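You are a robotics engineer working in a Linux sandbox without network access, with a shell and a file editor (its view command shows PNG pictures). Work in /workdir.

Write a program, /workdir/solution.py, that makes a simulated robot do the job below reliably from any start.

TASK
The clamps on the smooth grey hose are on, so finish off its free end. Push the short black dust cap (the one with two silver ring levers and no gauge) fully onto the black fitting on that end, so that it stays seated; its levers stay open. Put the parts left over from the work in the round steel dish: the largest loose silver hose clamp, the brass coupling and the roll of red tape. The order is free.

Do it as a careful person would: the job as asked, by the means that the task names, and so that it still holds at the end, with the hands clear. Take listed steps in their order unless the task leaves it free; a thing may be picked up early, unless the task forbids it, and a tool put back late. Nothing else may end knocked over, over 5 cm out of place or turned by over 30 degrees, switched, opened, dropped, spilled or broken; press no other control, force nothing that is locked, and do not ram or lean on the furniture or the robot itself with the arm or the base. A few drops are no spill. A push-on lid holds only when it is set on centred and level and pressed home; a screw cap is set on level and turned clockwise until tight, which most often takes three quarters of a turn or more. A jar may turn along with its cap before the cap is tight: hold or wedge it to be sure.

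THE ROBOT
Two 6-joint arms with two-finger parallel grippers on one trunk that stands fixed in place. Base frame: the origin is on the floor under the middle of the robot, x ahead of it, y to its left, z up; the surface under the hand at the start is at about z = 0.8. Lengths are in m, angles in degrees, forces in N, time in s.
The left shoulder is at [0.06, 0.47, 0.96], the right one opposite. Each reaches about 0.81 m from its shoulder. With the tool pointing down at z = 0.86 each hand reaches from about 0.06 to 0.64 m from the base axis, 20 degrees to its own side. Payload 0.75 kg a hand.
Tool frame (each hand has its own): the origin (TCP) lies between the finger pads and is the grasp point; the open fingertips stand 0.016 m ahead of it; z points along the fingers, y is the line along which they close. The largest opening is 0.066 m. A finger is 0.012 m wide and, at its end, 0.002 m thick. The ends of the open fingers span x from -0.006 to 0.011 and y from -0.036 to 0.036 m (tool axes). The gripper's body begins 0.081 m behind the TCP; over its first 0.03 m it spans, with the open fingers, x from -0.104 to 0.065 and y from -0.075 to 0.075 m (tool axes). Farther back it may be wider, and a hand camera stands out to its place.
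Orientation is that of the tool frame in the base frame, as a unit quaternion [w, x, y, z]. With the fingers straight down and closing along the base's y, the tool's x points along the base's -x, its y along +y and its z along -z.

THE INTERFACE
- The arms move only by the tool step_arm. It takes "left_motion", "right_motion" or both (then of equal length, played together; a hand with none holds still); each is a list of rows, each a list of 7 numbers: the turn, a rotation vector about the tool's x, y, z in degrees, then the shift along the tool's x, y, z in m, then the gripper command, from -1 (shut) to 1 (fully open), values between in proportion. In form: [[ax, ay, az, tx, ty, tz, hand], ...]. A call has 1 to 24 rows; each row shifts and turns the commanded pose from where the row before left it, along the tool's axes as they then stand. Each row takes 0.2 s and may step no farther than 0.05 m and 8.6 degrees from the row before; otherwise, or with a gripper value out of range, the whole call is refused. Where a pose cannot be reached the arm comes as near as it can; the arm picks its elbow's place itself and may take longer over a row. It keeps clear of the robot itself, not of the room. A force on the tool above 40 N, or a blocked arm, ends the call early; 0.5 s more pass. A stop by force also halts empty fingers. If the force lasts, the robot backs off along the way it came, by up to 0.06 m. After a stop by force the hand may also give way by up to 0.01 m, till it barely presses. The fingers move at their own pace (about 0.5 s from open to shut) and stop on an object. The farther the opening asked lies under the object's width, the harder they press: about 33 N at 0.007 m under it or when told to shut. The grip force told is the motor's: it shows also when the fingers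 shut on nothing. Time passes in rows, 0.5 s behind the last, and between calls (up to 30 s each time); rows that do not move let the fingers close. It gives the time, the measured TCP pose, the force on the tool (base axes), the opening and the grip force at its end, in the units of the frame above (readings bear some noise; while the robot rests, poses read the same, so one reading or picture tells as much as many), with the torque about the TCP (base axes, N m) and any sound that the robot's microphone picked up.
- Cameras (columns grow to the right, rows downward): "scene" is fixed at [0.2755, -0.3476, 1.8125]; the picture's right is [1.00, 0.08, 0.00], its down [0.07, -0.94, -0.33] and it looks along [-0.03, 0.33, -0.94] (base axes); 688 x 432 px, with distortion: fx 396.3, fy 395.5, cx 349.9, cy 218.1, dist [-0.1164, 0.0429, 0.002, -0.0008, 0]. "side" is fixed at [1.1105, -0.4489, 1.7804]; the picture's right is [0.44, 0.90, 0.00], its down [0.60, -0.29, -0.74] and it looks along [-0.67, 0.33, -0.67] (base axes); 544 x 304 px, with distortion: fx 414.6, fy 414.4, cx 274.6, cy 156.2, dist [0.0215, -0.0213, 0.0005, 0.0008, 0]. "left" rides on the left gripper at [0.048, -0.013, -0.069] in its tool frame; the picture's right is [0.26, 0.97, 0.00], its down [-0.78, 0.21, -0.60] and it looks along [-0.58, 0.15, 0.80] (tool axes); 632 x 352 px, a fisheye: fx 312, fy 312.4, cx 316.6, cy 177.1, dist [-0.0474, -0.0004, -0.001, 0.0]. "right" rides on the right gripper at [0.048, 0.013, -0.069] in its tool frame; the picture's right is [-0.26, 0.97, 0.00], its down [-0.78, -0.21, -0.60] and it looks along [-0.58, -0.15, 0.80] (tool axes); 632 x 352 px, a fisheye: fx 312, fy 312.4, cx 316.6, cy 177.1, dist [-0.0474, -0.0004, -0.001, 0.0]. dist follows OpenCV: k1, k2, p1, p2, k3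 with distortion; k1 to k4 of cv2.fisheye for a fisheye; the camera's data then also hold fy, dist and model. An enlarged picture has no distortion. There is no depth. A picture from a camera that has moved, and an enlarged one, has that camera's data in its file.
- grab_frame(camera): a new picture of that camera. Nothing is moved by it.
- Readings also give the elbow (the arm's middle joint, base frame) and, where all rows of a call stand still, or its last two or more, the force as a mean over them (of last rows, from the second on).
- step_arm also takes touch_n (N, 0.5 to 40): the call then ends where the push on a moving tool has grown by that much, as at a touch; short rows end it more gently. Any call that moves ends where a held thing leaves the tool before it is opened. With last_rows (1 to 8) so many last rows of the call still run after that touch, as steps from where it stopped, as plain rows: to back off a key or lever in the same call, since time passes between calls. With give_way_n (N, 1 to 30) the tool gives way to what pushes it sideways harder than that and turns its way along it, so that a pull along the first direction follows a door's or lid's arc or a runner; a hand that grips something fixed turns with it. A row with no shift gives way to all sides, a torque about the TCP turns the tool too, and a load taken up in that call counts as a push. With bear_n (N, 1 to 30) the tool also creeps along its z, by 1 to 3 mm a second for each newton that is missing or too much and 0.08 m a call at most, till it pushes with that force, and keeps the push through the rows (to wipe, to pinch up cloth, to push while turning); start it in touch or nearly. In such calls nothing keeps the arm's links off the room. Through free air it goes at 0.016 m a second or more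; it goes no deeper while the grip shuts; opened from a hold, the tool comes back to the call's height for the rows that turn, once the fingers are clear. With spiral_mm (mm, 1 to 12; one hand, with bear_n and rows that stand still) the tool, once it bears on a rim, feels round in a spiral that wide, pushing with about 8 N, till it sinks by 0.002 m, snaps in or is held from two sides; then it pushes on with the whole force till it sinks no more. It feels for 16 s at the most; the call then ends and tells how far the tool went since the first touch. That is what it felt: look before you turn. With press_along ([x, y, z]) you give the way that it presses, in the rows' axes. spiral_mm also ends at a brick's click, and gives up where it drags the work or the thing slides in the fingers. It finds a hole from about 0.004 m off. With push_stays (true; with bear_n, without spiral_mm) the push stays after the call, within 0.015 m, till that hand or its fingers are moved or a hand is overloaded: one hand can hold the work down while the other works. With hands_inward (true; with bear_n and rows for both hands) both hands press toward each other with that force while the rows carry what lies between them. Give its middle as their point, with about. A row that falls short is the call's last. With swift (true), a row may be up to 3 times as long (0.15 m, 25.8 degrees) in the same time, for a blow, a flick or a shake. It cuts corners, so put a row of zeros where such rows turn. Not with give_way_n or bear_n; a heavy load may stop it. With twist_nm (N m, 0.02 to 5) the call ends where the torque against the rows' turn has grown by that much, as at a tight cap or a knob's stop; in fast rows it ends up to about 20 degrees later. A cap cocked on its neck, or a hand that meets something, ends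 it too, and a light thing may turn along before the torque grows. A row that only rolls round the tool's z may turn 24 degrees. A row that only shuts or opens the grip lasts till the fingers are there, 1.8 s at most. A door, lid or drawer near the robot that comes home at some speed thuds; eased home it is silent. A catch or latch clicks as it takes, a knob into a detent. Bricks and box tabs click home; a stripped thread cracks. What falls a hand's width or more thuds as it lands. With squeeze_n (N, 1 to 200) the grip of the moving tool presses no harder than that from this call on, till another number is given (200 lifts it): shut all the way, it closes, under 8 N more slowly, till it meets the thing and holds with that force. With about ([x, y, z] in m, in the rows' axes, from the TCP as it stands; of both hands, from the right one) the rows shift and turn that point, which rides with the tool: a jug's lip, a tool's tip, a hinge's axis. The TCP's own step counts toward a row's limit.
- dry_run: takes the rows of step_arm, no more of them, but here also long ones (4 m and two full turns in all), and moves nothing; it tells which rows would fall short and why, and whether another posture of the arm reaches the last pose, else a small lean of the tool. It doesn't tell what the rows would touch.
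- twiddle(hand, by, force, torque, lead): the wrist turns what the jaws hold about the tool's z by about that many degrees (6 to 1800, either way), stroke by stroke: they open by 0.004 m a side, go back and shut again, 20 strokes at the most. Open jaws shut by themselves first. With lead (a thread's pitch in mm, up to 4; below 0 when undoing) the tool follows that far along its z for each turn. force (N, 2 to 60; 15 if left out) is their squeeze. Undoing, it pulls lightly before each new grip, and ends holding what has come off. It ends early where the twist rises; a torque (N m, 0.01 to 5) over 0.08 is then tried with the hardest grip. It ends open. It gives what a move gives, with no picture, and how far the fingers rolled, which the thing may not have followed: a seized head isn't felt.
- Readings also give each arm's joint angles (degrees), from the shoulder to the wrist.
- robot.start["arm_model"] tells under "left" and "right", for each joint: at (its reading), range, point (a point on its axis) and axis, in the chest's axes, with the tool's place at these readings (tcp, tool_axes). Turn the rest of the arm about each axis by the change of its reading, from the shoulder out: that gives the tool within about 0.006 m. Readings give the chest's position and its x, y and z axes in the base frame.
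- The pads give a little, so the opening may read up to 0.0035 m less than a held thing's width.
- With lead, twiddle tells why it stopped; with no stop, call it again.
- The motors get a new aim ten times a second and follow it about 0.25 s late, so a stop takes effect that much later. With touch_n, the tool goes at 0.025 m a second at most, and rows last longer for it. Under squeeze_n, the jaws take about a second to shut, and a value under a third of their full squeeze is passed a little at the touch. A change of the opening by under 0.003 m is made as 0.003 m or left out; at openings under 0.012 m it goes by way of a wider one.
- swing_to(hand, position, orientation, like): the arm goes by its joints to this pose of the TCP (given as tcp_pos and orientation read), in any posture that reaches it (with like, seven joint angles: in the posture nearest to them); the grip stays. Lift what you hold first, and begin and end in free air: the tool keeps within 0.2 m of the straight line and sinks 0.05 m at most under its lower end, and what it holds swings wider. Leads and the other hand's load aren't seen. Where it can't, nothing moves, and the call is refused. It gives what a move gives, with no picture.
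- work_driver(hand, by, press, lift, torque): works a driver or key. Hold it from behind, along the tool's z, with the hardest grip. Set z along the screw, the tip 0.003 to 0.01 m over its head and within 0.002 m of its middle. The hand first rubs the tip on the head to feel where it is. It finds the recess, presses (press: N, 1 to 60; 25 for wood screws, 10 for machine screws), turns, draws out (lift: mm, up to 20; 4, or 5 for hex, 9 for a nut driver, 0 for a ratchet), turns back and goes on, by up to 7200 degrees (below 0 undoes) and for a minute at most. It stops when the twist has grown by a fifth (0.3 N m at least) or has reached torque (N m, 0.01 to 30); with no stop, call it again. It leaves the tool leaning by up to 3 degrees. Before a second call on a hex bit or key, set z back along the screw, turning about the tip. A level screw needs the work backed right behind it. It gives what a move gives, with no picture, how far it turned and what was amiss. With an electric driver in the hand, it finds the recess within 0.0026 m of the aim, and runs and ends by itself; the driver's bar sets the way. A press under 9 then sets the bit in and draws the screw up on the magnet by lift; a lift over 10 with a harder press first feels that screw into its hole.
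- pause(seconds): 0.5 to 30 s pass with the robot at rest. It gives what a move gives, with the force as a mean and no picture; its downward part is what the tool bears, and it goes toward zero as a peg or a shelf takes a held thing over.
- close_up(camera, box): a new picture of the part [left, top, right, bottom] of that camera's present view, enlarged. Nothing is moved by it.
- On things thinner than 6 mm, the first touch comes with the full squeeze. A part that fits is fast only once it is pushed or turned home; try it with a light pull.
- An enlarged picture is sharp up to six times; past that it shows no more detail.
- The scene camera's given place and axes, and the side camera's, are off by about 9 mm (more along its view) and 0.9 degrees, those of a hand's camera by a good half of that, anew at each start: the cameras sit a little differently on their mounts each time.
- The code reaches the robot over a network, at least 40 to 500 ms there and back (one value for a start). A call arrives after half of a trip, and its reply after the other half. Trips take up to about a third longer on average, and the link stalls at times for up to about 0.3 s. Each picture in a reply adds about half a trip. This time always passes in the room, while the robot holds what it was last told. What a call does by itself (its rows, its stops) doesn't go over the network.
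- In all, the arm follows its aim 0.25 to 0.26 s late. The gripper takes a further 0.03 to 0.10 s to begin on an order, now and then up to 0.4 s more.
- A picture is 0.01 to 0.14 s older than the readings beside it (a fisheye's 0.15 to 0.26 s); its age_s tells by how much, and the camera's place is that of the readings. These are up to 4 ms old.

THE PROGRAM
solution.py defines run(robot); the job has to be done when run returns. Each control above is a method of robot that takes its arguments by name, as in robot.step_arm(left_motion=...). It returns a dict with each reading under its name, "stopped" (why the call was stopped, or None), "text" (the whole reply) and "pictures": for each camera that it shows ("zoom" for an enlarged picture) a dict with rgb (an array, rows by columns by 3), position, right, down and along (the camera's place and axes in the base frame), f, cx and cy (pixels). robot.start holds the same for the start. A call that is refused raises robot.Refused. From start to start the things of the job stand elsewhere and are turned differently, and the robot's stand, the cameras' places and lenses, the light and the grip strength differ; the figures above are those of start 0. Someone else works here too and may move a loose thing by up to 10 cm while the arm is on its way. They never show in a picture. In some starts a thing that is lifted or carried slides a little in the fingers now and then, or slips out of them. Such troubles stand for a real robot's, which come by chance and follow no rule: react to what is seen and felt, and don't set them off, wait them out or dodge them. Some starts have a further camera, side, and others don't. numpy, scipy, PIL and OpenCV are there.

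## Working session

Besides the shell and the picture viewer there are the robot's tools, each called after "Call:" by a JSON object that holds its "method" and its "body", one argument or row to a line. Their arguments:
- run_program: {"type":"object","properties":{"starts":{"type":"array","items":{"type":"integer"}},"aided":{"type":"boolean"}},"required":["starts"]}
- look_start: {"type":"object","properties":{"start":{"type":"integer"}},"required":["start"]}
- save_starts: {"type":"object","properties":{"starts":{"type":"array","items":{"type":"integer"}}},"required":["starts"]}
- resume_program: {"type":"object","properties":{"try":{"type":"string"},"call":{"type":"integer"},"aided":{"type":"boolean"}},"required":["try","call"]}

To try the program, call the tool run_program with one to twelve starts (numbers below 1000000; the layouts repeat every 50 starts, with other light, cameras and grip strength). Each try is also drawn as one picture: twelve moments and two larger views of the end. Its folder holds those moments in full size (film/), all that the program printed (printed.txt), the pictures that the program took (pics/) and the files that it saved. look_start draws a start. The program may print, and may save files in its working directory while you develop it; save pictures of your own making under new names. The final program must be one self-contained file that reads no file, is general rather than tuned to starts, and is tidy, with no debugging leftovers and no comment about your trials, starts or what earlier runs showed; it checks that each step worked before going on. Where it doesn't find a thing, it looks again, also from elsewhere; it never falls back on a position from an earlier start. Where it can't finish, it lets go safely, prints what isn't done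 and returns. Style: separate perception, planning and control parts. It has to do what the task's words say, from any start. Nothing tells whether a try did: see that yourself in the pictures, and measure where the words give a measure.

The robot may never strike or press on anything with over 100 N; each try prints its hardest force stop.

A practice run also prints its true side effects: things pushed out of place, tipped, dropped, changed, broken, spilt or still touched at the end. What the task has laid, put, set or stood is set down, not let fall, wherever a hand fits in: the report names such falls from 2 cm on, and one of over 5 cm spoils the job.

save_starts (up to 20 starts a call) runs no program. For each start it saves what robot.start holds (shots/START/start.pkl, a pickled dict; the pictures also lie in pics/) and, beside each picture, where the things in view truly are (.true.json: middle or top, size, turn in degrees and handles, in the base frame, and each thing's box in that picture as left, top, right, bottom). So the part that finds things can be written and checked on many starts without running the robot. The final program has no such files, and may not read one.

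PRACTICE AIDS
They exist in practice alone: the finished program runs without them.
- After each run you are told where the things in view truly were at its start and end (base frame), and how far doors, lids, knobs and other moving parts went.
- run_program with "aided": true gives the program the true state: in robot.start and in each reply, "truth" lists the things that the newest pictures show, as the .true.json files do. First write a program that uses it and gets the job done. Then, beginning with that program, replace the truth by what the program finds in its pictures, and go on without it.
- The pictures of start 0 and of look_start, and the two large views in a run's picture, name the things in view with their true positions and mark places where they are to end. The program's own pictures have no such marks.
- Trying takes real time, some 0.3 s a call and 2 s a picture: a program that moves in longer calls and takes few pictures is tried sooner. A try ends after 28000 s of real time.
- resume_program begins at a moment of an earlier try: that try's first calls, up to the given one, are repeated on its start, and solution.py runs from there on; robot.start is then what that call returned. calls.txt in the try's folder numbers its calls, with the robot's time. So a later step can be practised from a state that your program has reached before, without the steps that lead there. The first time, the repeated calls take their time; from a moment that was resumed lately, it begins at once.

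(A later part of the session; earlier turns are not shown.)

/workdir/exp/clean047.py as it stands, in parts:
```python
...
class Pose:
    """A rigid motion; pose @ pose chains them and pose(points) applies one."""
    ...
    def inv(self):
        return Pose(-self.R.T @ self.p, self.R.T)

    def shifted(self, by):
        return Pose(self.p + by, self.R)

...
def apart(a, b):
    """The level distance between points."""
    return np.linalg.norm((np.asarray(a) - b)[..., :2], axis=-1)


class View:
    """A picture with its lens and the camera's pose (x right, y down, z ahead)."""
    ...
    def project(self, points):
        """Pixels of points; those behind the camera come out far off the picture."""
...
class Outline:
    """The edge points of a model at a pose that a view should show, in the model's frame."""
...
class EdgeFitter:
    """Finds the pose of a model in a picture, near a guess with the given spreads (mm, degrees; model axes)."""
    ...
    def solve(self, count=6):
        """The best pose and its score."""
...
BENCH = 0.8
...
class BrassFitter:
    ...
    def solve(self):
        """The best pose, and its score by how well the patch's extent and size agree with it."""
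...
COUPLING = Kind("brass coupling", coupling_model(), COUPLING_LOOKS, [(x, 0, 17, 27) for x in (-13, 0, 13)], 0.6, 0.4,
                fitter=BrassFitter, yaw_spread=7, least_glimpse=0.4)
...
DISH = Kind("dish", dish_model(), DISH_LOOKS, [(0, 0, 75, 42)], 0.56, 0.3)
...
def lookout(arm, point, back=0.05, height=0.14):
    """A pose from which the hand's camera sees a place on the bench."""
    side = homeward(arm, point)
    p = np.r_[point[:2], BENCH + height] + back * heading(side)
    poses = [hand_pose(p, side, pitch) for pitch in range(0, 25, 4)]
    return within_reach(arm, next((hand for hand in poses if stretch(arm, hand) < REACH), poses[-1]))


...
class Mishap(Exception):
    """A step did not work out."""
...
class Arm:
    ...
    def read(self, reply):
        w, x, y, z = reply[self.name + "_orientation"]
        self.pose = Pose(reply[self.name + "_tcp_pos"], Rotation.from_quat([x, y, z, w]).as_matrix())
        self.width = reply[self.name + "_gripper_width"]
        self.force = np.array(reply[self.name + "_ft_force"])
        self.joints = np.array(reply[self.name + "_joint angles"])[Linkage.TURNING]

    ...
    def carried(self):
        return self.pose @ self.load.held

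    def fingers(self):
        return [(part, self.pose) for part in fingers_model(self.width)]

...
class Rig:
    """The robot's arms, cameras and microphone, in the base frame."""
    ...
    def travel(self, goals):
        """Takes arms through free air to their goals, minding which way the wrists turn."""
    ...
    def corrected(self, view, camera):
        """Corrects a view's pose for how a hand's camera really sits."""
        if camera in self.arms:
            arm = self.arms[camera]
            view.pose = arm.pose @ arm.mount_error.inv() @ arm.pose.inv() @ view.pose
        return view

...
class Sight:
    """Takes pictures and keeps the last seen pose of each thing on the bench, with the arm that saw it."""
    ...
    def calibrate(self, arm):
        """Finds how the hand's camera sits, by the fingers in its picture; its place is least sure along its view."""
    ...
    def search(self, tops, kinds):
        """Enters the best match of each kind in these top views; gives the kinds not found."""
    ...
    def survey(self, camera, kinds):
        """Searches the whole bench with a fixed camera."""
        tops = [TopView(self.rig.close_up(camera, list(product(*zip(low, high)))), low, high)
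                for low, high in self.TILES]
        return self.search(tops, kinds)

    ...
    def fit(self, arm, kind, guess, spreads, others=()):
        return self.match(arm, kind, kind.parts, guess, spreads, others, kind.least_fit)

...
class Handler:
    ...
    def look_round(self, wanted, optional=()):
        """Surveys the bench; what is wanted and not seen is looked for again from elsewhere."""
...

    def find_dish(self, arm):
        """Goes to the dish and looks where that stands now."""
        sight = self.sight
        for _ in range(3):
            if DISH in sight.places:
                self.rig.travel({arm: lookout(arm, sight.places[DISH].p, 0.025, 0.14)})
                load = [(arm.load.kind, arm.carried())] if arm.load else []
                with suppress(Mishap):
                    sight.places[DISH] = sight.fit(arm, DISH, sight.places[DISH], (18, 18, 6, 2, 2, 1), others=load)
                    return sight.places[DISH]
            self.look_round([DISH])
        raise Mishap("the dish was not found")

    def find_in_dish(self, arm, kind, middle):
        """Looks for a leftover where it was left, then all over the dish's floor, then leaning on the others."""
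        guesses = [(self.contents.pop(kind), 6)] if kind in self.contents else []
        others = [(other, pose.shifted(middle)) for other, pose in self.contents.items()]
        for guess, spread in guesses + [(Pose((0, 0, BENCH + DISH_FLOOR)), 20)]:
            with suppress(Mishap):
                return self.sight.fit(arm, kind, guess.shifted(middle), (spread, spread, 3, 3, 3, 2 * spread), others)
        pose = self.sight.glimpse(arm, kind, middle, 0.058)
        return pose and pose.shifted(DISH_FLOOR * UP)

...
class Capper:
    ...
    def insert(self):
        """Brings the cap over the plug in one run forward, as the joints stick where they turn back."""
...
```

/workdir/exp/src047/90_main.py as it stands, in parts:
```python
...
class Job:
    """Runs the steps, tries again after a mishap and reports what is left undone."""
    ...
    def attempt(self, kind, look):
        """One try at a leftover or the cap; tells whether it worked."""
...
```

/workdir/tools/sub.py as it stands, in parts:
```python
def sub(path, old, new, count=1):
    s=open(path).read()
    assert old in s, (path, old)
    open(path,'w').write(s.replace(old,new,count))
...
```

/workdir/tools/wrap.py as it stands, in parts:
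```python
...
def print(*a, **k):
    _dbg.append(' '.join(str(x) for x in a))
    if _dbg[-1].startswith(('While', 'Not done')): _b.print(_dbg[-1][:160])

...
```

```bash
cd /workdir && ls runs/047_start5111/pics | grep png | head -40; cat src/20_fit.py; grep -n "def dish_model" -A12 src/30_models.py
```

```text
000_left.png
000_right.png
000_scene.png
000_side.png
001_left.png
002_right.png
005_zoom.png
006_zoom.png
007_zoom.png
010_left.png
013_zoom.png
015_zoom.png
018_zoom.png
026_zoom.png
027_zoom.png
040_zoom.png
041_zoom.png
043_left.png
047_zoom.png
050_zoom.png
053_zoom.png
065_zoom.png
071_zoom.png
074_zoom.png
089_zoom.png
093_zoom.png
098_zoom.png
108_zoom.png
109_zoom.png
110_zoom.png
114_left.png
118_zoom.png
121_zoom.png
124_zoom.png
129_zoom.png
141_zoom.png
142_zoom.png
143_zoom.png
144_zoom.png
148_right.png


# ---------------------------------------------------------------------------
# Perception: fitting solid models to the edges in a picture
# ---------------------------------------------------------------------------

EDGE_STEP = 0.7 * MM


def spaced(a, b):
    count = max(1, int(round(np.linalg.norm(b - a) / EDGE_STEP)))
    return a + (b - a) * ((np.arange(count) + 0.5) / count)[:, None]


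class Lathe:
    """A turned solid about x. Its profile runs anticlockwise through (x, radius[, crease weight]), in mm."""

    CELL = 0.1 * MM
    MARCH = np.r_[0.5, 1, np.arange(2, 20, 1.5), np.arange(20, 70, 3)] * MM

    def __init__(self, profile, pose=Pose(), weight=1.0):
        self.pose, self.weight = pose, weight
        self.corners = np.array([p[:2] for p in profile], float) * MM
        self.creases = [p[2] if len(p) > 2 else 0.0 for p in profile]
        run = np.roll(self.corners, -1, 0) - self.corners
        self.normals = unit(np.column_stack([run[:, 1], -run[:, 0]]))
        self.low = np.array([self.corners[:, 0].min() - 2 * self.CELL, 0.0])
        cells = np.round((self.corners - self.low) / self.CELL).astype(np.int32)
        self.section = np.zeros(cells.max(0)[::-1] + 3, np.uint8)
        cv2.fillPoly(self.section, [cells], 1)
        self.section = cv2.erode(self.section, np.ones((3, 3), np.uint8)) > 0

    def curves(self, eye):
        """Yields (name, points, tangents, weight) of outlines and creases as seen from the eye."""
        off_axis, toward = np.hypot(eye[1], eye[2]), np.arctan2(eye[2], eye[1])
        for i, (x, r) in enumerate(self.corners):
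            before, after = self.normals[i - 1], self.normals[i]
            if r > 0:
                phi = np.linspace(0, 2 * np.pi, max(12, int(2 * np.pi * r / EDGE_STEP)), endpoint=False)
                look = np.array([np.full_like(phi, eye[0] - x), off_axis * np.cos(phi - toward) - r])
                front_a, front_b = before @ look > 0, after @ look > 0
                convex = before[0] * after[1] - before[1] * after[0] > 0
                weight = np.where(front_a & front_b, self.creases[i], (front_a != front_b) * convex)
                keep, c, s = weight > 0, np.cos(phi), np.sin(phi)
                yield ((i, 0), np.column_stack([np.full_like(phi, x), r * c, r * s])[keep],
                       np.column_stack([0 * c, -s, c])[keep], weight[keep])
            if after[1] > 0.05:
                cosine = (r - after[0] * (eye[0] - x) / after[1]) / max(off_axis, 1e-9)
                x2, r2 = self.corners[(i + 1) % len(self.corners)]
                for side in (1, -1) if abs(cosine) < 1 else ():
                    phi = toward + side * np.arccos(cosine)
                    a, b = (np.array([u, v * np.cos(phi), v * np.sin(phi)]) for u, v in ((x, r), (x2, r2)))
                    points = spaced(a, b)
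                    yield (i, side), points, np.tile(unit(b - a), (len(points), 1)), np.ones(len(points))

    def hides(self, points, eye):
        steps = points[:, None] + unit(eye - points)[:, None] * self.MARCH[:, None]
        column = np.round((steps[..., 0] - self.low[0]) / self.CELL).astype(int)
        row = np.round(np.hypot(steps[..., 1], steps[..., 2]) / self.CELL).astype(int)
        rows, columns = self.section.shape
        return self.section[np.minimum(row, rows - 1), np.clip(column, 0, columns - 1)].any(1)


class Prism:
    """A convex solid between two like polygons (mm); without ends, the edges of the first give no outline."""

    def __init__(self, first, second, pose=Pose(), weight=1.0, crease=0.0, ends=True):
        self.pose, self.weight, self.crease = pose, weight, crease
        n = len(first)
        self.corners = np.array([*first, *second], float) * MM
        faces = [[i, (i + 1) % n, (i + 1) % n + n, i + n] for i in range(n)] + [range(n), range(n, 2 * n)]
        self.middles = np.array([self.corners[list(face)].mean(0) for face in faces])
        normals = np.array([np.linalg.svd(self.corners[list(face)] - middle)[2][2]
                            for face, middle in zip(faces, self.middles)])
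        self.normals = normals * np.sign(np.sum(normals * (self.middles - self.corners.mean(0)), 1))[:, None]
        self.edges = [(i, i + n, (i - 1) % n, i) for i in range(n)]
        self.edges += [(i + n, (i + 1) % n + n, i, n + 1) for i in range(n)]
        self.edges += [(i, (i + 1) % n, i, n) for i in range(n) if ends]

    def curves(self, eye):
        front = np.sum(self.normals * (eye - self.middles), 1) > 0
        for i, (a, b, face_a, face_b) in enumerate(self.edges):
            weight = self.crease if front[face_a] and front[face_b] else float(front[face_a] != front[face_b])
            if weight:
                points = spaced(self.corners[a], self.corners[b])
                tangents = np.tile(unit(self.corners[b] - self.corners[a]), (len(points), 1))
                yield (i, 0), points, tangents, np.full(len(points), weight)

    def hides(self, points, eye):
        limits = np.sum(self.normals * self.middles, 1) - 0.15 * MM
        height, rate = points @ self.normals.T - limits, (eye - points) @ self.normals.T
        crossing = -height / np.where(np.abs(rate) < 1e-12, 1e-12, rate)
        enter = np.where(rate < 0, crossing, 0.0).max(1)
        leave = np.where(rate >= 0, crossing, 1.0).min(1)
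        return np.maximum(enter, 0.0) < leave


class Marks:
    """Straight edges (mm) that hide nothing."""

    def __init__(self, lines, pose=Pose(), weight=1.0):
        self.pose, self.weight = pose, weight
        self.lines = np.array(lines, float) * MM

    def curves(self, eye):
        for i, (a, b) in enumerate(self.lines):
            points = spaced(a, b)
            yield (i, 0), points, np.tile(unit(b - a), (len(points), 1)), np.ones(len(points))

    def hides(self, points, eye):
        return np.zeros(len(points), bool)


def block(low, high, pose=Pose(), **options):
    corners = [(low[0], low[1]), (high[0], low[1]), (high[0], high[1]), (low[0], high[1])]
    return Prism([(*c, low[2]) for c in corners], [(*c, high[2]) for c in corners], pose, **options)


def disc(x0, x1, radius, pose=Pose(), crease=0.0, weight=1.0):
    return Lathe([(x1, 0), (x1, radius, crease), (x0, radius, crease), (x0, 0)], pose, weight)


def placed(parts, pose):
    """The parts of a model that stands at this pose in another frame."""
    parts = [copy(part) for part in parts]
    for part in parts:
        part.pose = pose @ part.pose
    return parts


def upright_at(x, y):
    """The pose that stands a lathe's axis along z, at a place given in mm."""
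    return frame(mm(x, y, 0), UP, (1, 0, 0))


def in_sight(points, view, solids):
    """Which points the view shows, and none of the solids, each a (part, pose), hides."""
    seen = view.shows(view.project(points), 4)
    for part, pose in solids:
        inward = (pose @ part.pose).inv()
        seen[seen] = ~part.hides(inward(points[seen]), inward(view.pose.p))
    return seen


def in_units(spreads):
    """Three spreads in mm and three in degrees, as metres and radians."""
    return np.r_[mm(*spreads[:3]), np.radians(spreads[3:])]


class Outline:
    """The edge points of a model at a pose that a view should show, in the model's frame."""

    def __init__(self, parts, pose, view, others=()):
        eye = pose.inv()(view.pose.p)
        self.names, chunks = [], []
        for k, part in enumerate(parts):
            for name, points, tangents, weight in part.curves(part.pose.inv()(eye)) if part.weight else ():
                chunks.append(np.column_stack([part.pose(points), tangents @ part.pose.R.T, weight * part.weight,
                                               np.full(len(points), len(self.names))]))
                self.names.append((k, *name))
        table = np.concatenate(chunks)
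        table = table[in_sight(pose(table[:, :3]), view, [(part, pose) for part in parts] + list(others))]
        self.points, self.tangents = table[:, :3], table[:, 3:6]
        self.weights, self.curve = table[:, 6], table[:, 7].astype(int)

    def in_picture(self, pose, view):
        """The pixels of the points, and the unit normals of the edges there."""
        pixels = view.project(pose(self.points))
        along = unit(view.project(pose(self.points + 0.1 * MM * self.tangents)) - pixels)
        return pixels, np.column_stack([-along[:, 1], along[:, 0]])


class EdgeImage:
    """Gradients of a view at several scales, in units of the picture's usual contrast."""

    def __init__(self, view):
        self.view, self.cache = view, {}
        self.plane = np.sqrt(view.rgb.astype(np.float32).mean(2) + 4)

    def gradient(self, sigma):
        sigma = 2 ** (round(2 * np.log2(max(sigma, 1.0))) / 2)
        if sigma not in self.cache:
            smooth = cv2.GaussianBlur(self.plane, (0, 0), sigma)
            g = np.dstack([cv2.Sobel(smooth, cv2.CV_32F, 1, 0), cv2.Sobel(smooth, cv2.CV_32F, 0, 1)])
            self.cache[sigma] = g / max(float(np.median(np.linalg.norm(g, axis=2))), 1e-3)
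        return self.cache[sigma]

    def direction_field(self, sigma, blur):
        """Thinned edges as doubled-angle vectors, spread by the blur."""
        g = self.gradient(sigma)
        size = np.linalg.norm(g, axis=2) + 1e-6
        grid = np.dstack(np.meshgrid(np.arange(size.shape[1]), np.arange(size.shape[0])))
        step = g / size[..., None]
        crest = (size >= sample(size, grid + step)) & (size > sample(size, grid - step))
        strength = crest * size ** 2 / (size ** 2 + 6.0)
        c, s = step[..., 0], step[..., 1]
        field = np.dstack([strength * (c * c - s * s), strength * 2 * c * s]).astype(np.float32)
        return cv2.GaussianBlur(field, (0, 0), blur) * np.float32(2.5 * blur)

    def match(self, outline, pose, reach):
        """For each outline point: its pixel and normal, the pixels to the likeliest edge, and that edge's worth."""
        pixels, normals = outline.in_picture(pose, self.view)
        scale = self.view.scale(pose(outline.points.mean(0)))
        span = max(reach * scale, 2.0)
        offsets = np.linspace(-span, span, 2 * int(min(np.ceil(span * 1.5), 24)) + 1)
        g = sample(self.gradient(max(0.1 * MM * scale, span / 14)),
                   pixels[:, None] + offsets[:, None] * normals[:, None])
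        across = np.einsum("nkc,nc->nk", g, normals)
        aslant = np.abs(g[..., 0] * normals[:, 1:] - g[..., 1] * normals[:, :1])
        total, count = np.stack([across, aslant]), np.ones((len(pixels), 1))
        pooled = total.copy()
        for k in (1, 2):
            near = ((outline.curve[k:] == outline.curve[:-k])
                    & (np.linalg.norm(outline.points[k:] - outline.points[:-k], axis=1) < 3 * EDGE_STEP))[:, None]
            pooled[:, k:] += total[:, :-k] * near
            pooled[:, :-k] += total[:, k:] * near
            count[k:] += near
            count[:-k] += near
        across, aslant = np.abs(pooled[0]) / count, pooled[1] / count
        worth = np.maximum(across - aslant, 0) / (across + 1.5)
        worth[:, 1:-1] *= (across[:, 1:-1] >= across[:, :-2]) & (across[:, 1:-1] > across[:, 2:])
        best = 1 + np.argmax((worth * np.exp(-(offsets / span) ** 2))[:, 1:-1], 1)
        rows = np.arange(len(best))
        a, b, c = (across[rows, best + k] for k in (-1, 0, 1))
        fraction = np.clip(0.5 * (a - c) / np.minimum(a - 2 * b + c, -1e-6), -0.5, 0.5)
        return pixels, normals, offsets[best] + fraction * (offsets[1] - offsets[0]), worth[rows, best]


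class EdgeFitter:
    """Finds the pose of a model in a picture, near a guess with the given spreads (mm, degrees; model axes)."""

    def __init__(self, parts, view, guess, spreads, others=()):
        self.parts, self.image, self.guess, self.others = parts, EdgeImage(view), guess, others
        self.spreads = in_units(spreads)

    def outline(self, pose):
        return Outline(self.parts, pose, self.image.view, self.others)

    def stray(self, pose):
        return (self.guess.inv() @ pose).vector() / self.spreads

    def refine(self, pose, reaches):
        """Pulls the pose onto edges within shrinking reaches (mm); gives it with the share of edges met."""
        view, score = self.image.view, 0.0
        for reach in reaches:
            outline = self.outline(pose)
            if len(outline.points) < 20:
                return pose, 0.0
            scale = view.scale(pose(outline.points.mean(0)))
            for _ in range(3):
                pixels, normals, offsets, worth = self.image.match(outline, pose, reach * MM)
                nudged = [pose @ Pose.from_vector(1e-5 * axis) for axis in np.eye(6)]
                rates = np.column_stack([np.sum((view.project(p(outline.points)) - pixels) * normals, 1)
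                                         for p in nudged]) / 1e-5
                noise, step = max(0.3 * reach * MM * scale, 0.6), np.zeros(6)
                for _ in range(4):
                    weights = worth * outline.weights / (1 + ((offsets - rates @ step) / noise) ** 2) ** 2
                    weighted = rates.T * weights / (4 * noise ** 2)
                    step = np.linalg.solve(weighted @ rates + np.diag(self.spreads ** -2.0),
                                           weighted @ offsets - self.stray(pose) / self.spreads)
                pose = pose @ Pose.from_vector(step)
            met = worth * np.exp(-((offsets - rates @ step) / max(0.25 * MM * scale, 1.0)) ** 2)
            score = float(met @ outline.weights / outline.weights.sum())
        return pose, score

    def rough(self, count, blur):
        """The likeliest poses of a sweep over the spreads, judged by blurred edges (mm)."""
        view, rng = self.image.view, np.random.default_rng(0)
        outline = self.outline(self.guess)
        if len(outline.points) < 20:
            return []
        middle = self.guess(outline.points.mean(0))
        scale, sight = view.scale(middle), unit(middle - view.pose.p)
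        field = self.image.direction_field(0.25 * blur * MM * scale, max(blur * MM * scale, 1.0))
        reach = 2.5 * self.spreads[:3].max() * scale
        steps = np.linspace(-reach, reach, 2 * int(min(reach / (blur * MM * scale), 20) + 1) + 1)
        shifts = np.stack(np.meshgrid(steps, steps), -1).reshape(-1, 2)
        across = view.rays(view.project(middle) + shifts) * np.linalg.norm(middle - view.pose.p)
        moves = view.pose.p + across - middle
        penalty = 0.004 * np.sum((moves @ self.guess.R / self.spreads[:3]) ** 2, 1)
        depth_spread = np.linalg.norm(sight @ self.guess.R * self.spreads[:3])
        few = slice(None, None, max(1, len(outline.points) // 220))
        found = []
        for trial in range(60):
            jitter = rng.normal(size=4) * (trial > 0)
            pose = (self.guess @ Pose.from_vector(np.r_[0, 0, 0, jitter[1:] * self.spreads[3:]])).shifted(
                sight * jitter[0] * depth_spread)
            pixels, normals = (a[few] for a in outline.in_picture(pose, view))
            c, s = normals.T
            doubled = np.column_stack([c * c - s * s, 2 * c * s]) * outline.weights[few, None]
            scores = np.einsum("snc,nc->s", sample(field, shifts[:, None] + pixels), doubled)
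            scores = scores / outline.weights[few].sum() - penalty
            best = int(np.argmax(scores))
            found.append((scores[best], pose.shifted(moves[best])))
        return [pose for _, pose in sorted(found, key=lambda f: -f[0])[:count]]

    def solve(self, count=6):
        """The best pose and its score."""
        blur = max(1.0, self.spreads[:3].max() / (6 * MM))
        starts = [self.guess] + self.rough(count, blur)
        results = [self.refine(pose, (2.5 * blur, 1.3 * blur, 0.7)) for pose in starts]
        pose, _ = max(results, key=lambda r: r[1] - 0.002 * np.sum(self.stray(r[0]) ** 2))
        return self.refine(pose, (0.7, 0.45))
60:def dish_model():
61-    return [Lathe([(42, 73.5), (42, 75), (0, 66), (0, 0), (11, 0), (11, 63.5, 1.0)], upright_at(0, 0))]
62-
63-
64-def fingers_model(opening):
65-    """Both fingers, in the tool frame."""
66-    parts = []
67-    for s in (1, -1):
68-        at = Pose((0, s * opening / 2, 0))
69-        root = [(-23.4, s * 5.4, -42), (18.7, s * 5.4, -42), (18.7, s * 26.8, -42), (-23.4, s * 26.8, -42)]
70-        tip = [(-3.2, 0, 17), (6.8, 0, 17), (6.8, s * 2, 17), (-3.2, s * 2, 17)]
71-        window = [((0.8, s * 1.6, -1), (x, s * 5, -38)) for x in (-12, 8.3)]
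72-        parts += [Prism(root, tip, at, crease=0.3, ends=False), Marks(window, at),
```

```bash
cd /workdir && cat > exp/d5111.py <<'EOF'
import sys, json; sys.path.insert(0, 'exp')
from clean047 import *
def load(n, run='runs/047_start5111'):
    d = json.load(open(f'{run}/pics/{n}.json')); d['rgb'] = cv2.imread(f'{run}/pics/{n}.png')[..., ::-1].copy(); return View(d)
if __name__ == '__main__':
    ims = []
    guess = Pose((0.399, 0.182, 0.8))
    for n, w in (('026_zoom', 1), ('027_zoom', 2), ('040_zoom', 1)):
        v = load(n)
        pose, s = EdgeFitter(DISH.parts, v, guess, w * np.array((18, 18, 6, 2, 2, 1.))).solve()
        print(n, v.pose.p, pose.p, pose.R[:, 2], s)
        im = v.rgb[..., ::-1].copy()
        for P, c in ((pose, (0, 255, 0)), (guess, (255, 0, 255))):
            for p in v.project(P(Outline(DISH.parts, P, v).points))[::3]: cv2.circle(im, (int(p[0]), int(p[1])), 1, c, -1)
        ims.append(cv2.resize(im, (450, 450)))
        if s >= 0.3: guess = pose
    cv2.imwrite('v/a.png', np.hstack(ims))
EOF
python3 exp/d5111.py
```

```text
026_zoom [0.3235 0.2197 1.0023] [0.42642924 0.16724941 0.80568613] [-0.03162884  0.06272509  0.99752954] 0.11730477835427199
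027_zoom [0.3235 0.2197 1.0023] [0.44302583 0.16116475 0.79426534] [-0.07923977  0.01092739  0.99679569] 0.23899861786436988
040_zoom [0.3834 0.1859 0.9981] [0.43307602 0.16370937 0.80140944] [-0.00629499  0.0057199   0.99996383] 0.11159844691011117
```

View /workdir/v/a.png

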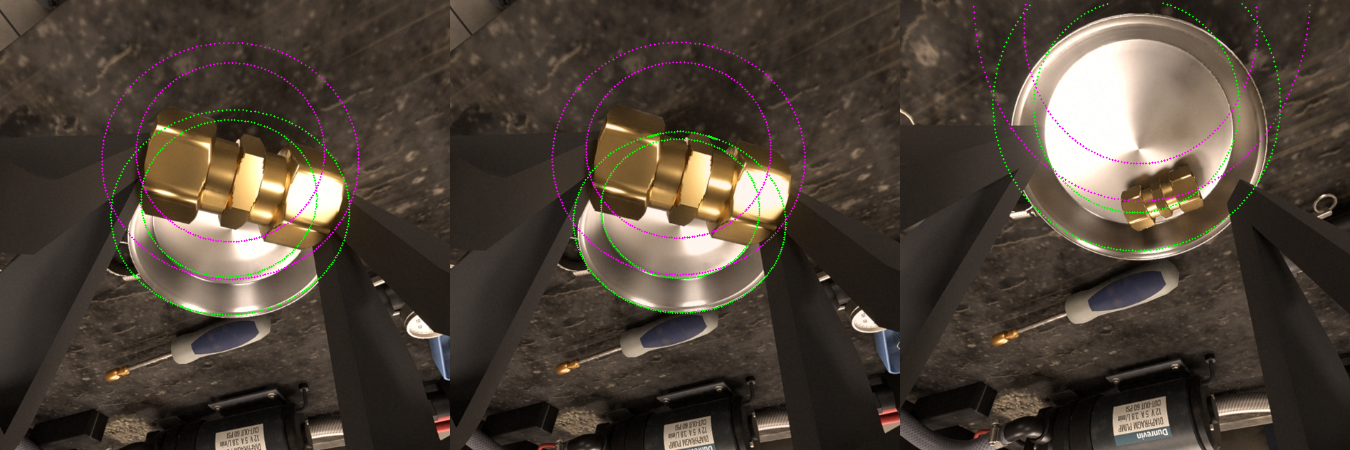

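```bash
cd /workdir && cat > solution.py <<'EOF'
def run(robot):
    r = robot.grab_frame(camera="left")
    s = robot.start
    print({k: s.get(k) for k in ("left_tcp_pos", "left_gripper_width", "left_ft_force")})
    t = r.get("truth")
    print(str(t)[:1500])
EOF
```

```text
(no output)
```

Call:
{"method": "resume_program", "body": {
  "try": "047_start5111",
  "call": 27,
  "aided": true
}}

```text
start 5111: the program ran to its end; ended at 61 s after 1 calls; force stops 0; side effects: coupling is still touched; picture: runs/049_start5111/film.png
truly, at the start (base frame, m): wide hose clamp middle [0.445, 0.048, 0.805], turned -14.0 degrees; steel parts dish middle [0.399, 0.182, 0.821], turned 79.0 degrees; cam adapter middle [0.528, -0.281, 0.817], turned -132.0 degrees; brass coupling middle [0.311, 0.054, 0.814], turned -144.0 degrees; insulating tape middle [0.37, -0.156, 0.809], turned 23.0 degrees; dust cap first cam lever middle [0.391, 0.014, 0.818], turned to 125.0 degrees (shut 0.0, open 125.0); dust cap middle [0.419, -0.02, 0.818], turned 90.0 degrees; dust cap second cam lever middle [0.391, -0.054, 0.818], turned to 125.0 degrees (shut 0.0, open 125.0); wide clamp screw middle [0.468, 0.055, 0.805], turned to -0.0 degrees (shut 0.0, open 720.0); rear clamp screw middle [0.534, -0.309, 0.827], turned to 0.0 degrees (shut 0.0, open 1980.0); nut driver middle [0.578, 0.022, 0.816], turned 94.0 degrees; gauge coupler first cam lever middle [0.559, 0.241, 0.818], turned to 0.0 degrees (shut 0.0, open 125.0); outlet hose middle [0.658, -0.268, 0.847]; test valve lever middle [0.566, 0.315, 0.845], turned to 0.0 degrees (shut 0.0, open 90.0); gauge coupler middle [0.582, 0.29, 0.827], turned -177.0 degrees; gauge coupler second cam lever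 middle [0.61, 0.243, 0.818], turned to 0.0 degrees (shut 0.0, open 125.0)
truly, at the end (base frame, m): wide hose clamp middle [0.445, 0.048, 0.805], turned -14.0 degrees; steel parts dish middle [0.453, 0.15, 0.821], turned 73.0 degrees; cam adapter middle [0.528, -0.281, 0.817], turned -132.0 degrees; brass coupling middle [0.481, 0.144, 0.874], turned 99.0 degrees; insulating tape middle [0.37, -0.156, 0.809], turned 23.0 degrees; nut driver middle [0.578, 0.022, 0.816], turned 94.0 degrees; gauge coupler first cam lever middle [0.559, 0.241, 0.818], turned to 0.0 degrees (shut 0.0, open 125.0); dust cap first cam lever middle [0.391, 0.014, 0.818], turned to 125.0 degrees (shut 0.0, open 125.0); gauge coupler second cam lever middle [0.61, 0.243, 0.818], turned to 0.0 degrees (shut 0.0, open 125.0); dust cap middle [0.419, -0.02, 0.818], turned 90.0 degrees; gauge coupler middle [0.582, 0.29, 0.827], turned -177.0 degrees; test valve lever middle [0.566, 0.315, 0.845], turned to 0.0 degrees (shut 0.0, open 90.0); dust cap second cam lever middle [0.391, -0.054, 0.818], turned to 125.0 degrees (shut 0.0, open 125.0); hose clamp middle [0.672, 0.36, 0.809], turned -170.0 degrees; hose clamp middle [0.721, 0.317, 0.809], turned 100.0 degrees; clamp tray middle [0.7, 0.365, 0.815], turned 90.0 degrees
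truly, parts that move: dust cap first cam lever turns from 0 (shut) to 125 (open) degrees: 125 at the start, 125 to 125 on the way, 125 at the end; dust cap second cam lever turns from 0 (shut) to 125 (open) degrees: 125 at the start, 125 to 125 on the way, 125 at the end; wide clamp screw turns from 0 (shut) to 720 (open) degrees: -0 at the start, -0 to -0 on the way, -0 at the end; rear clamp screw turns from 0 (shut) to 1980 (open) degrees: 0 at the start, 0 to 0 on the way, 0 at the end; gauge coupler first cam lever turns from 0 (shut) to 125 (open) degrees: 0 at the start, 0 to 0 on the way, 0 at the end; test valve lever turns from 0 (shut) to 90 (open) degrees: 0 at the start, 0 to 0 on the way, 0 at the end; gauge coupler second cam lever turns from 0 (shut) to 125 (open) degrees: 0 at the start, 0 to 0 on the way, 0 at the end; pump rocker switch turns from -12 (shut) to 12 (open) degrees: -12 at the start, -12 to -12 on the way, -12 at the end
{'left_tcp_pos': [0.477, 0.1468, 0.8795], 'left_gripper_width': 0.0511, 'left_ft_force': [3.2, -3.1, 4.9]}
[{'name': 'wide hose clamp', 'centre': [0.445, 0.048, 0.805], 'size': [0.05, 0.044, 0.011], 'yaw': -14.0, 'tilt': 0, 'foot_top_z': [0.8, 0.811]}, {'name': 'steel parts dish', 'centre': [0.453, 0.15, 0.821], 'size': [0.15, 0.146, 0.042], 'yaw': 73.0, 'tilt': 0, 'foot_top_z': [0.8, 0.842]}, {'name': 'cam adapter', 'centre': [0.528, -0.281, 0.817], 'size': [0.039, 0.036, 0.066], 'yaw': -132.0, 'tilt': 87, 'foot_top_z': [0.795, 0.839]}, {'name': 'brass coupling', 'centre': [0.481, 0.144, 0.874], 'size': [0.052, 0.031, 0.027], 'yaw': 99.0, 'tilt': 2, 'foot_top_z': [0.86, 0.888]}, {'name': 'insulating tape', 'centre': [0.37, -0.156, 0.809], 'size': [0.062, 0.062, 0.019], 'yaw': 23.0, 'tilt': 0, 'foot_top_z': [0.8, 0.819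]}, {'name': 'wide clamp screw', 'centre': [0.468, 0.055, 0.805], 'moves': 'turns', 'axis': [-0.24, -0.97, 0.0], 'pivot': [0.468, 0.057, 0.805], 'now': -0.0, 'shut_open': [0.0, 720.0]}, {'name': 'nut driver', 'centre': [0.578, 0.022, 0.816], 'size': [0.224, 0.032, 0.032], 'yaw': 94.0, 'tilt': 0, 'foot_top_z': [0.8, 0.832]}, {'name': 'gauge coupler first cam lever', 'centre': [0.559, 0.241, 0.818], 'handles': [[0.557, 0.256, 0.818]], 'moves': 'turns', 'axis': [0.0, 0.0, 1.0], 'pivot': [0.565, 0.22, 0.818], 'now': 0.0, 'shut_open': [0.0, 125.0]}, {'name': 'dust cap first cam lever', 'centre': [0.391, 0.014, 0.818], 'handles': [[0.381, 0.026, 0.818]], 'moves': 'turns', 'axis': [0.0, 0.0, 1.0], 'pivot': [0.406, 0.001, 0.818], 'now': 125.0, 'shut_open': [0.0, 125.0]}, {'n
```

```bash
cd /workdir && cat > exp/main_one.py <<'EOF'
EOF
sed '/^def run(robot)/,$d' src/90_main.py > exp/main_one.py; cat >> exp/main_one.py <<'EOF'
def run(robot):
    job = Job(robot)
    for arm in job.rig.arms.values():
        job.sight.calibrate(arm)
    job.attempt(COUPLING, True)
EOF
tools/build.sh exp/main_one.py
```

```text
2128 solution.py
```

Call:
{"method": "resume_program", "body": {
  "try": "047_start5111",
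  "call": 0
}}

```text
refused: call: 1 to 304 in that try
```

```bash
cd /workdir && cat > exp/d5111b.py <<'EOF'
import sys, json, pickle; sys.path.insert(0, 'exp')
from d5111 import *
L = pickle.load(open('runs/048_start5111/log.pkl', 'rb'))
start = L[0][2]
for c, p in start['pictures'].items(): p['rgb'] = cv2.imread(f'runs/047_start5111/pics/000_{c}.png')[..., ::-1].copy()
def pic(n):
    d = json.load(open(f'runs/047_start5111/pics/{n}.json')); d['rgb'] = cv2.imread(f'runs/047_start5111/pics/{n}.png')[..., ::-1].copy(); return d
class R:
    Refused = Exception
    q = ['001_left', '005_zoom', '006_zoom', '007_zoom']
    def grab_frame(s, camera): return {'pictures': {camera: pic(s.q.pop(0))}}
    def close_up(s, camera, box): return {'pictures': {'zoom': pic(s.q.pop(0))}}
R.start = start
rig = Rig(R()); sight = Sight(rig); arm = rig.left
sight.calibrate(arm); sight.survey('scene', [DISH])
guess = sight.places[DISH]; print(guess.p)
def at(n, width):
    v = load(n); arm.pose = v.pose @ arm.mount.inv() if 'left' in n else None
    return v
if __name__ == '__main__':
  ims = []
  for n, w, width in (('026_zoom', 1, .051), ('027_zoom', 2, .051), ('040_zoom', 1, .066), ('108_zoom', 1, .066)):
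    v = load(n)
    # zoom axes may differ from the camera's; take the hand as the lookout pose
    hand = lookout(arm, guess.p, 0.025, 0.14)
    arm.pose = hand.shifted(v.pose.p - (hand @ arm.mount).p); arm.width = width
    v = rig.corrected(v, 'left')
    others = arm.fingers()
    if width < 0.06:
        others += [(p, arm.pose @ Pose((0.002, 0, 0.0195), np.column_stack([(0, 1, 0), (1, 0, 0), (0, 0, -1)]))) for p in COUPLING.parts]
    pose, s = EdgeFitter(DISH.parts, v, guess, w * np.array((18, 18, 6, 2, 2, 1.)), others).solve()
    print(n, arm.pose.p, pose.p, pose.R[:, 2], s)
    im = v.rgb[..., ::-1].copy()
    for P, c in ((pose, (0, 255, 0)), (guess, (255, 0, 255))):
        for p in v.project(P(Outline(DISH.parts, P, v, others).points))[::3]: cv2.circle(im, (int(p[0]), int(p[1])), 1, c, -1)
    ims.append(cv2.resize(im, (400, 400)))
    if s >= 0.3: guess = pose
  cv2.imwrite('v/a.png', np.hstack(ims))
EOF
python3 exp/d5111b.py
```

```text
[0.38534395 0.1857977  0.8       ]
026_zoom [0.36825606 0.19851733 0.93431228] [0.38842561 0.18208516 0.79991464] [-2.11005174e-02  1.36398027e-04  9.99777350e-01] 0.054003160583720816
027_zoom [0.36825606 0.19851733 0.93431228] [0.44427358 0.1509399  0.84097234] [-0.02460008 -0.09111356  0.99553662] 0.36436561235536774
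040_zoom [0.42867244 0.16584466 0.93011228] [0.44331243 0.1586561  0.85390159] [ 0.01770829 -0.00375911  0.99983613] 0.4583304636328865
108_zoom [ 0.69128603 -0.12466607  1.69611228] [0.43993406 0.13992701 0.82273258] [ 0.01067168 -0.01327941  0.99985488] 0.5841115573345789
```

View /workdir/v/a.png

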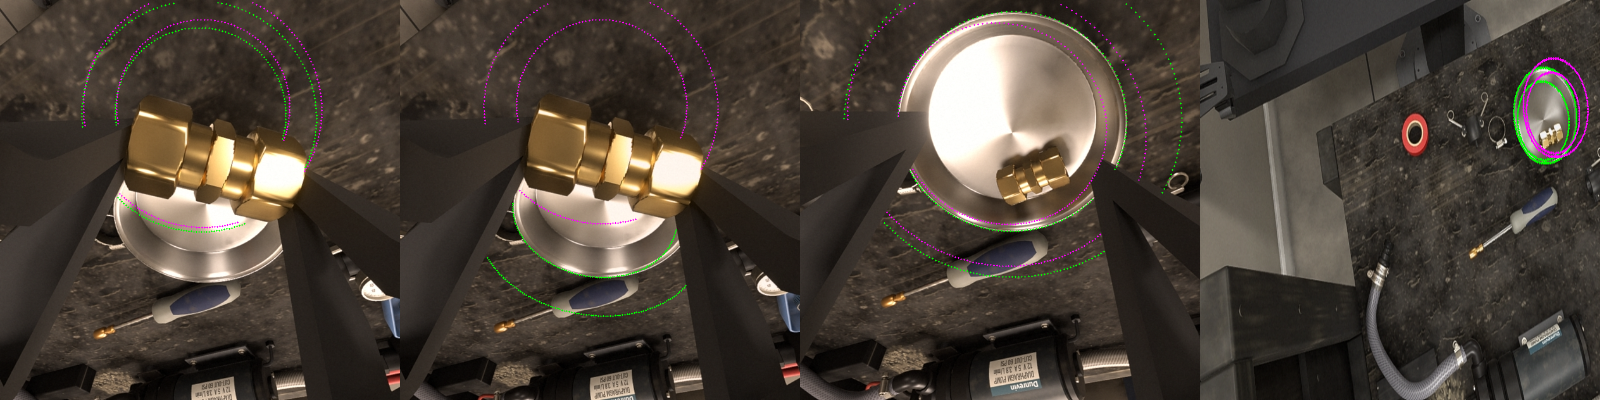

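```bash
cd /workdir && python3 - <<'EOF'
import glob, re, numpy as np
rows = []
for f in sorted(glob.glob('runs/0[34]*/dbg.txt')):
    L = open(f).read().split('\n')
    for i, l in enumerate(L):
        if 'put_in_dish:' in l:
            j = i
            while not L[j].startswith('  fit'): j -= 1
            k = i + 1
            for tag, l2 in (('pre', L[j]), ('post', L[k])):
                m = re.search(r'score ([\d.]+) moved.* at \[(.*?)\] yaw (\S+) pitch (\S+)', l2)
                if m: rows.append((f.split('/')[1], tag, float(m[1]), float(m[2].split()[2]), float(m[4])))
for tag in ('pre', 'post'):
    a = np.array([r[2:] for r in rows if r[1] == tag]); print(tag, len(a))
    print(np.round(np.percentile(a, [0, 1, 5, 50, 95, 99, 100], axis=0).T, 3))
print(sorted(rows, key=lambda r: r[2])[:8]); print(sorted(rows, key=lambda r: r[3])[:6]); print(sorted(rows, key=lambda r: -r[3])[:6])
EOF
```

```text
pre 148
[[ 0.38   0.439  0.474  0.61   0.73   0.75   0.77 ]
 [ 0.795  0.795  0.797  0.799  0.801  0.807  0.811]
 [-6.4   -5.906 -5.115 -0.6    2.265  2.6    2.8  ]]
post 148
[[ 0.58   0.6    0.61   0.66   0.716  0.73   0.74 ]
 [ 0.795  0.795  0.796  0.799  0.801  0.806  0.81 ]
 [-5.6   -5.6   -5.3   -0.5    2.365  2.853  3.2  ]]
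[('043_start310', 'pre', 0.38, 0.804, -5.7), ('040_start233', 'pre', 0.43, 0.798, -0.3), ('036_start110', 'pre', 0.45, 0.799, 2.6), ('037_start214', 'pre', 0.45, 0.799, -0.1), ('046_start84', 'pre', 0.46, 0.8, -2.5), ('037_start223', 'pre', 0.47, 0.8, -1.3), ('044_start110', 'pre', 0.47, 0.801, 0.0), ('044_start310', 'pre', 0.47, 0.8, 0.1)]
[('036_start118', 'post', 0.67, 0.795, -5.4), ('040_start318', 'pre', 0.57, 0.795, -5.8), ('040_start318', 'post', 0.65, 0.795, -5.6), ('040_start318', 'pre', 0.55, 0.795, -6.0), ('040_start318', 'post', 0.64, 0.795, -5.5), ('035_start118', 'post', 0.66, 0.796, -5.6)]
[('037_start233', 'pre', 0.54, 0.811, -0.7), ('037_start233', 'pre', 0.66, 0.81, -0.7), ('037_start233', 'post', 0.67, 0.81, -0.2), ('037_start233', 'post', 0.63, 0.81, 0.0), ('043_start310', 'pre', 0.38, 0.804, -5.7), ('037_start225', 'pre', 0.67, 0.802, -0.4)]
```

```bash
cd /workdir && python3 - <<'EOF'
exec(open('tools/sub.py').read())
old = open(H).read()
a = old.index("    def find_dish(self, arm):")
b = old.index("    def find_in_dish(self, arm, kind, middle):")
sub(H, old[a:b], '''    def view_dish(self, arm):
        """The dish's pose as seen from over its last place; None where nothing on the bench there fits it."""
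        guess = self.sight.places[DISH]
        self.rig.travel({arm: lookout(arm, guess.p, 0.025, 0.14)})
        load = [(arm.load.kind, arm.carried())] if arm.load else []
        try:
            pose = self.sight.fit(arm, DISH, guess, (18, 18, 6, 2, 2, 1), others=load)
        except Mishap:
            return None
        return pose if abs(pose.p[2] - BENCH) < 0.018 else None

    def find_dish(self, arm):
        """Goes to the dish and looks where that stands now, until two looks in a row agree."""
        places = self.sight.places
        for _ in range(5):
            pose = self.view_dish(arm) if DISH in places else None
            if pose is None:
                self.look_round([DISH])
                continue
            last, places[DISH] = places[DISH], pose
            if apart(pose.p, last.p) < 0.03:
                return pose
        raise Mishap("the dish was not found")

''')
EOF
awk 'length>120' src/*.py; REPLAY="'048',2" tools/build.sh src/90_main.py
```

```text
2136 solution.py
```

Call:
{"method": "resume_program", "body": {
  "try": "047_start5111",
  "call": 2
}}

```text
start 5111: the program ran to its end; ended at 491 s after 294 calls; force stops 0; side effects: none; picture: runs/050_start5111/film.png
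truly, at the start (base frame, m): wide hose clamp middle [0.445, 0.048, 0.805], turned -14.0 degrees; steel parts dish middle [0.399, 0.182, 0.821], turned 79.0 degrees; cam adapter middle [0.528, -0.281, 0.817], turned -132.0 degrees; brass coupling middle [0.311, 0.054, 0.814], turned -144.0 degrees; insulating tape middle [0.37, -0.156, 0.809], turned 23.0 degrees; dust cap first cam lever middle [0.391, 0.014, 0.818], turned to 125.0 degrees (shut 0.0, open 125.0); dust cap middle [0.419, -0.02, 0.818], turned 90.0 degrees; dust cap second cam lever middle [0.391, -0.054, 0.818], turned to 125.0 degrees (shut 0.0, open 125.0); wide clamp screw middle [0.468, 0.055, 0.805], turned to -0.0 degrees (shut 0.0, open 720.0); rear clamp screw middle [0.534, -0.309, 0.827], turned to 0.0 degrees (shut 0.0, open 1980.0); nut driver middle [0.578, 0.022, 0.816], turned 94.0 degrees; gauge coupler first cam lever middle [0.559, 0.241, 0.818], turned to 0.0 degrees (shut 0.0, open 125.0); outlet hose middle [0.658, -0.268, 0.847]; test valve lever middle [0.566, 0.315, 0.845], turned to 0.0 degrees (shut 0.0, open 90.0); gauge coupler middle [0.582, 0.29, 0.827], turned -177.0 degrees; gauge coupler second cam lever middle [0.61, 0.243, 0.818], turned to 0.0 degrees (shut 0.0, open 125.0)
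truly, at the end (base frame, m): wide hose clamp middle [0.429, 0.122, 0.819], turned 141.0 degrees; steel parts dish middle [0.453, 0.15, 0.821], turned 73.0 degrees; cam adapter middle [0.528, -0.287, 0.817], turned -130.0 degrees; brass coupling middle [0.481, 0.138, 0.828], turned -112.0 degrees; insulating tape middle [0.438, 0.176, 0.823], turned -132.0 degrees; dust cap first cam lever middle [0.506, -0.307, 0.825], turned to 125.0 degrees (shut 0.0, open 125.0); test valve lever middle [0.566, 0.315, 0.845], turned to 0.0 degrees (shut 0.0, open 90.0); battery plug middle [0.635, 0.587, 0.893], turned 90.0 degrees; dust cap middle [0.506, -0.263, 0.821], turned -130.0 degrees; pump rocker switch middle [0.631, 0.644, 0.869], turned to -12.0 degrees (shut -12.0, open 12.0); gauge needle middle [0.583, 0.269, 0.855], turned to 0.0 degrees (shut 0.0, open 270.0); dust cap second cam lever middle [0.549, -0.254, 0.817], turned to 125.0 degrees (shut 0.0, open 125.0); gauge coupler middle [0.582, 0.29, 0.827], turned -177.0 degrees; battery isolator knob middle [0.629, 0.711, 0.877], turned to 0.0 degrees (shut 0.0, open 90.0); worn rubber gasket middle [0.655, 0.5, 0.802], turned 90.0 degrees; gauge coupler first cam lever middle [0.559, 0.241, 0.818], turned to 0.0 degrees (shut 0.0, open 125.0)
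truly, parts that move: dust cap first cam lever turns from 0 (shut) to 125 (open) degrees: 125 at the start, 125 to 125 on the way, 125 at the end; dust cap second cam lever turns from 0 (shut) to 125 (open) degrees: 125 at the start, 125 to 125 on the way, 125 at the end; wide clamp screw turns from 0 (shut) to 720 (open) degrees: -0 at the start, -0 to -0 on the way, 0 at the end; rear clamp screw turns from 0 (shut) to 1980 (open) degrees: 0 at the start, 0 to 0.7 on the way, 0.7 at the end; gauge coupler first cam lever turns from 0 (shut) to 125 (open) degrees: 0 at the start, 0 to 0 on the way, 0 at the end; test valve lever turns from 0 (shut) to 90 (open) degrees: 0 at the start, 0 to 0 on the way, 0 at the end; gauge coupler second cam lever turns from 0 (shut) to 125 (open) degrees: 0 at the start, 0 to 0 on the way, 0 at the end; pump rocker switch turns from -12 (shut) to 12 (open) degrees: -12 at the start, -12 to -12 on the way, -12 at the end
While dealing with the wide clamp: the left hand missed the wide clamp.
```

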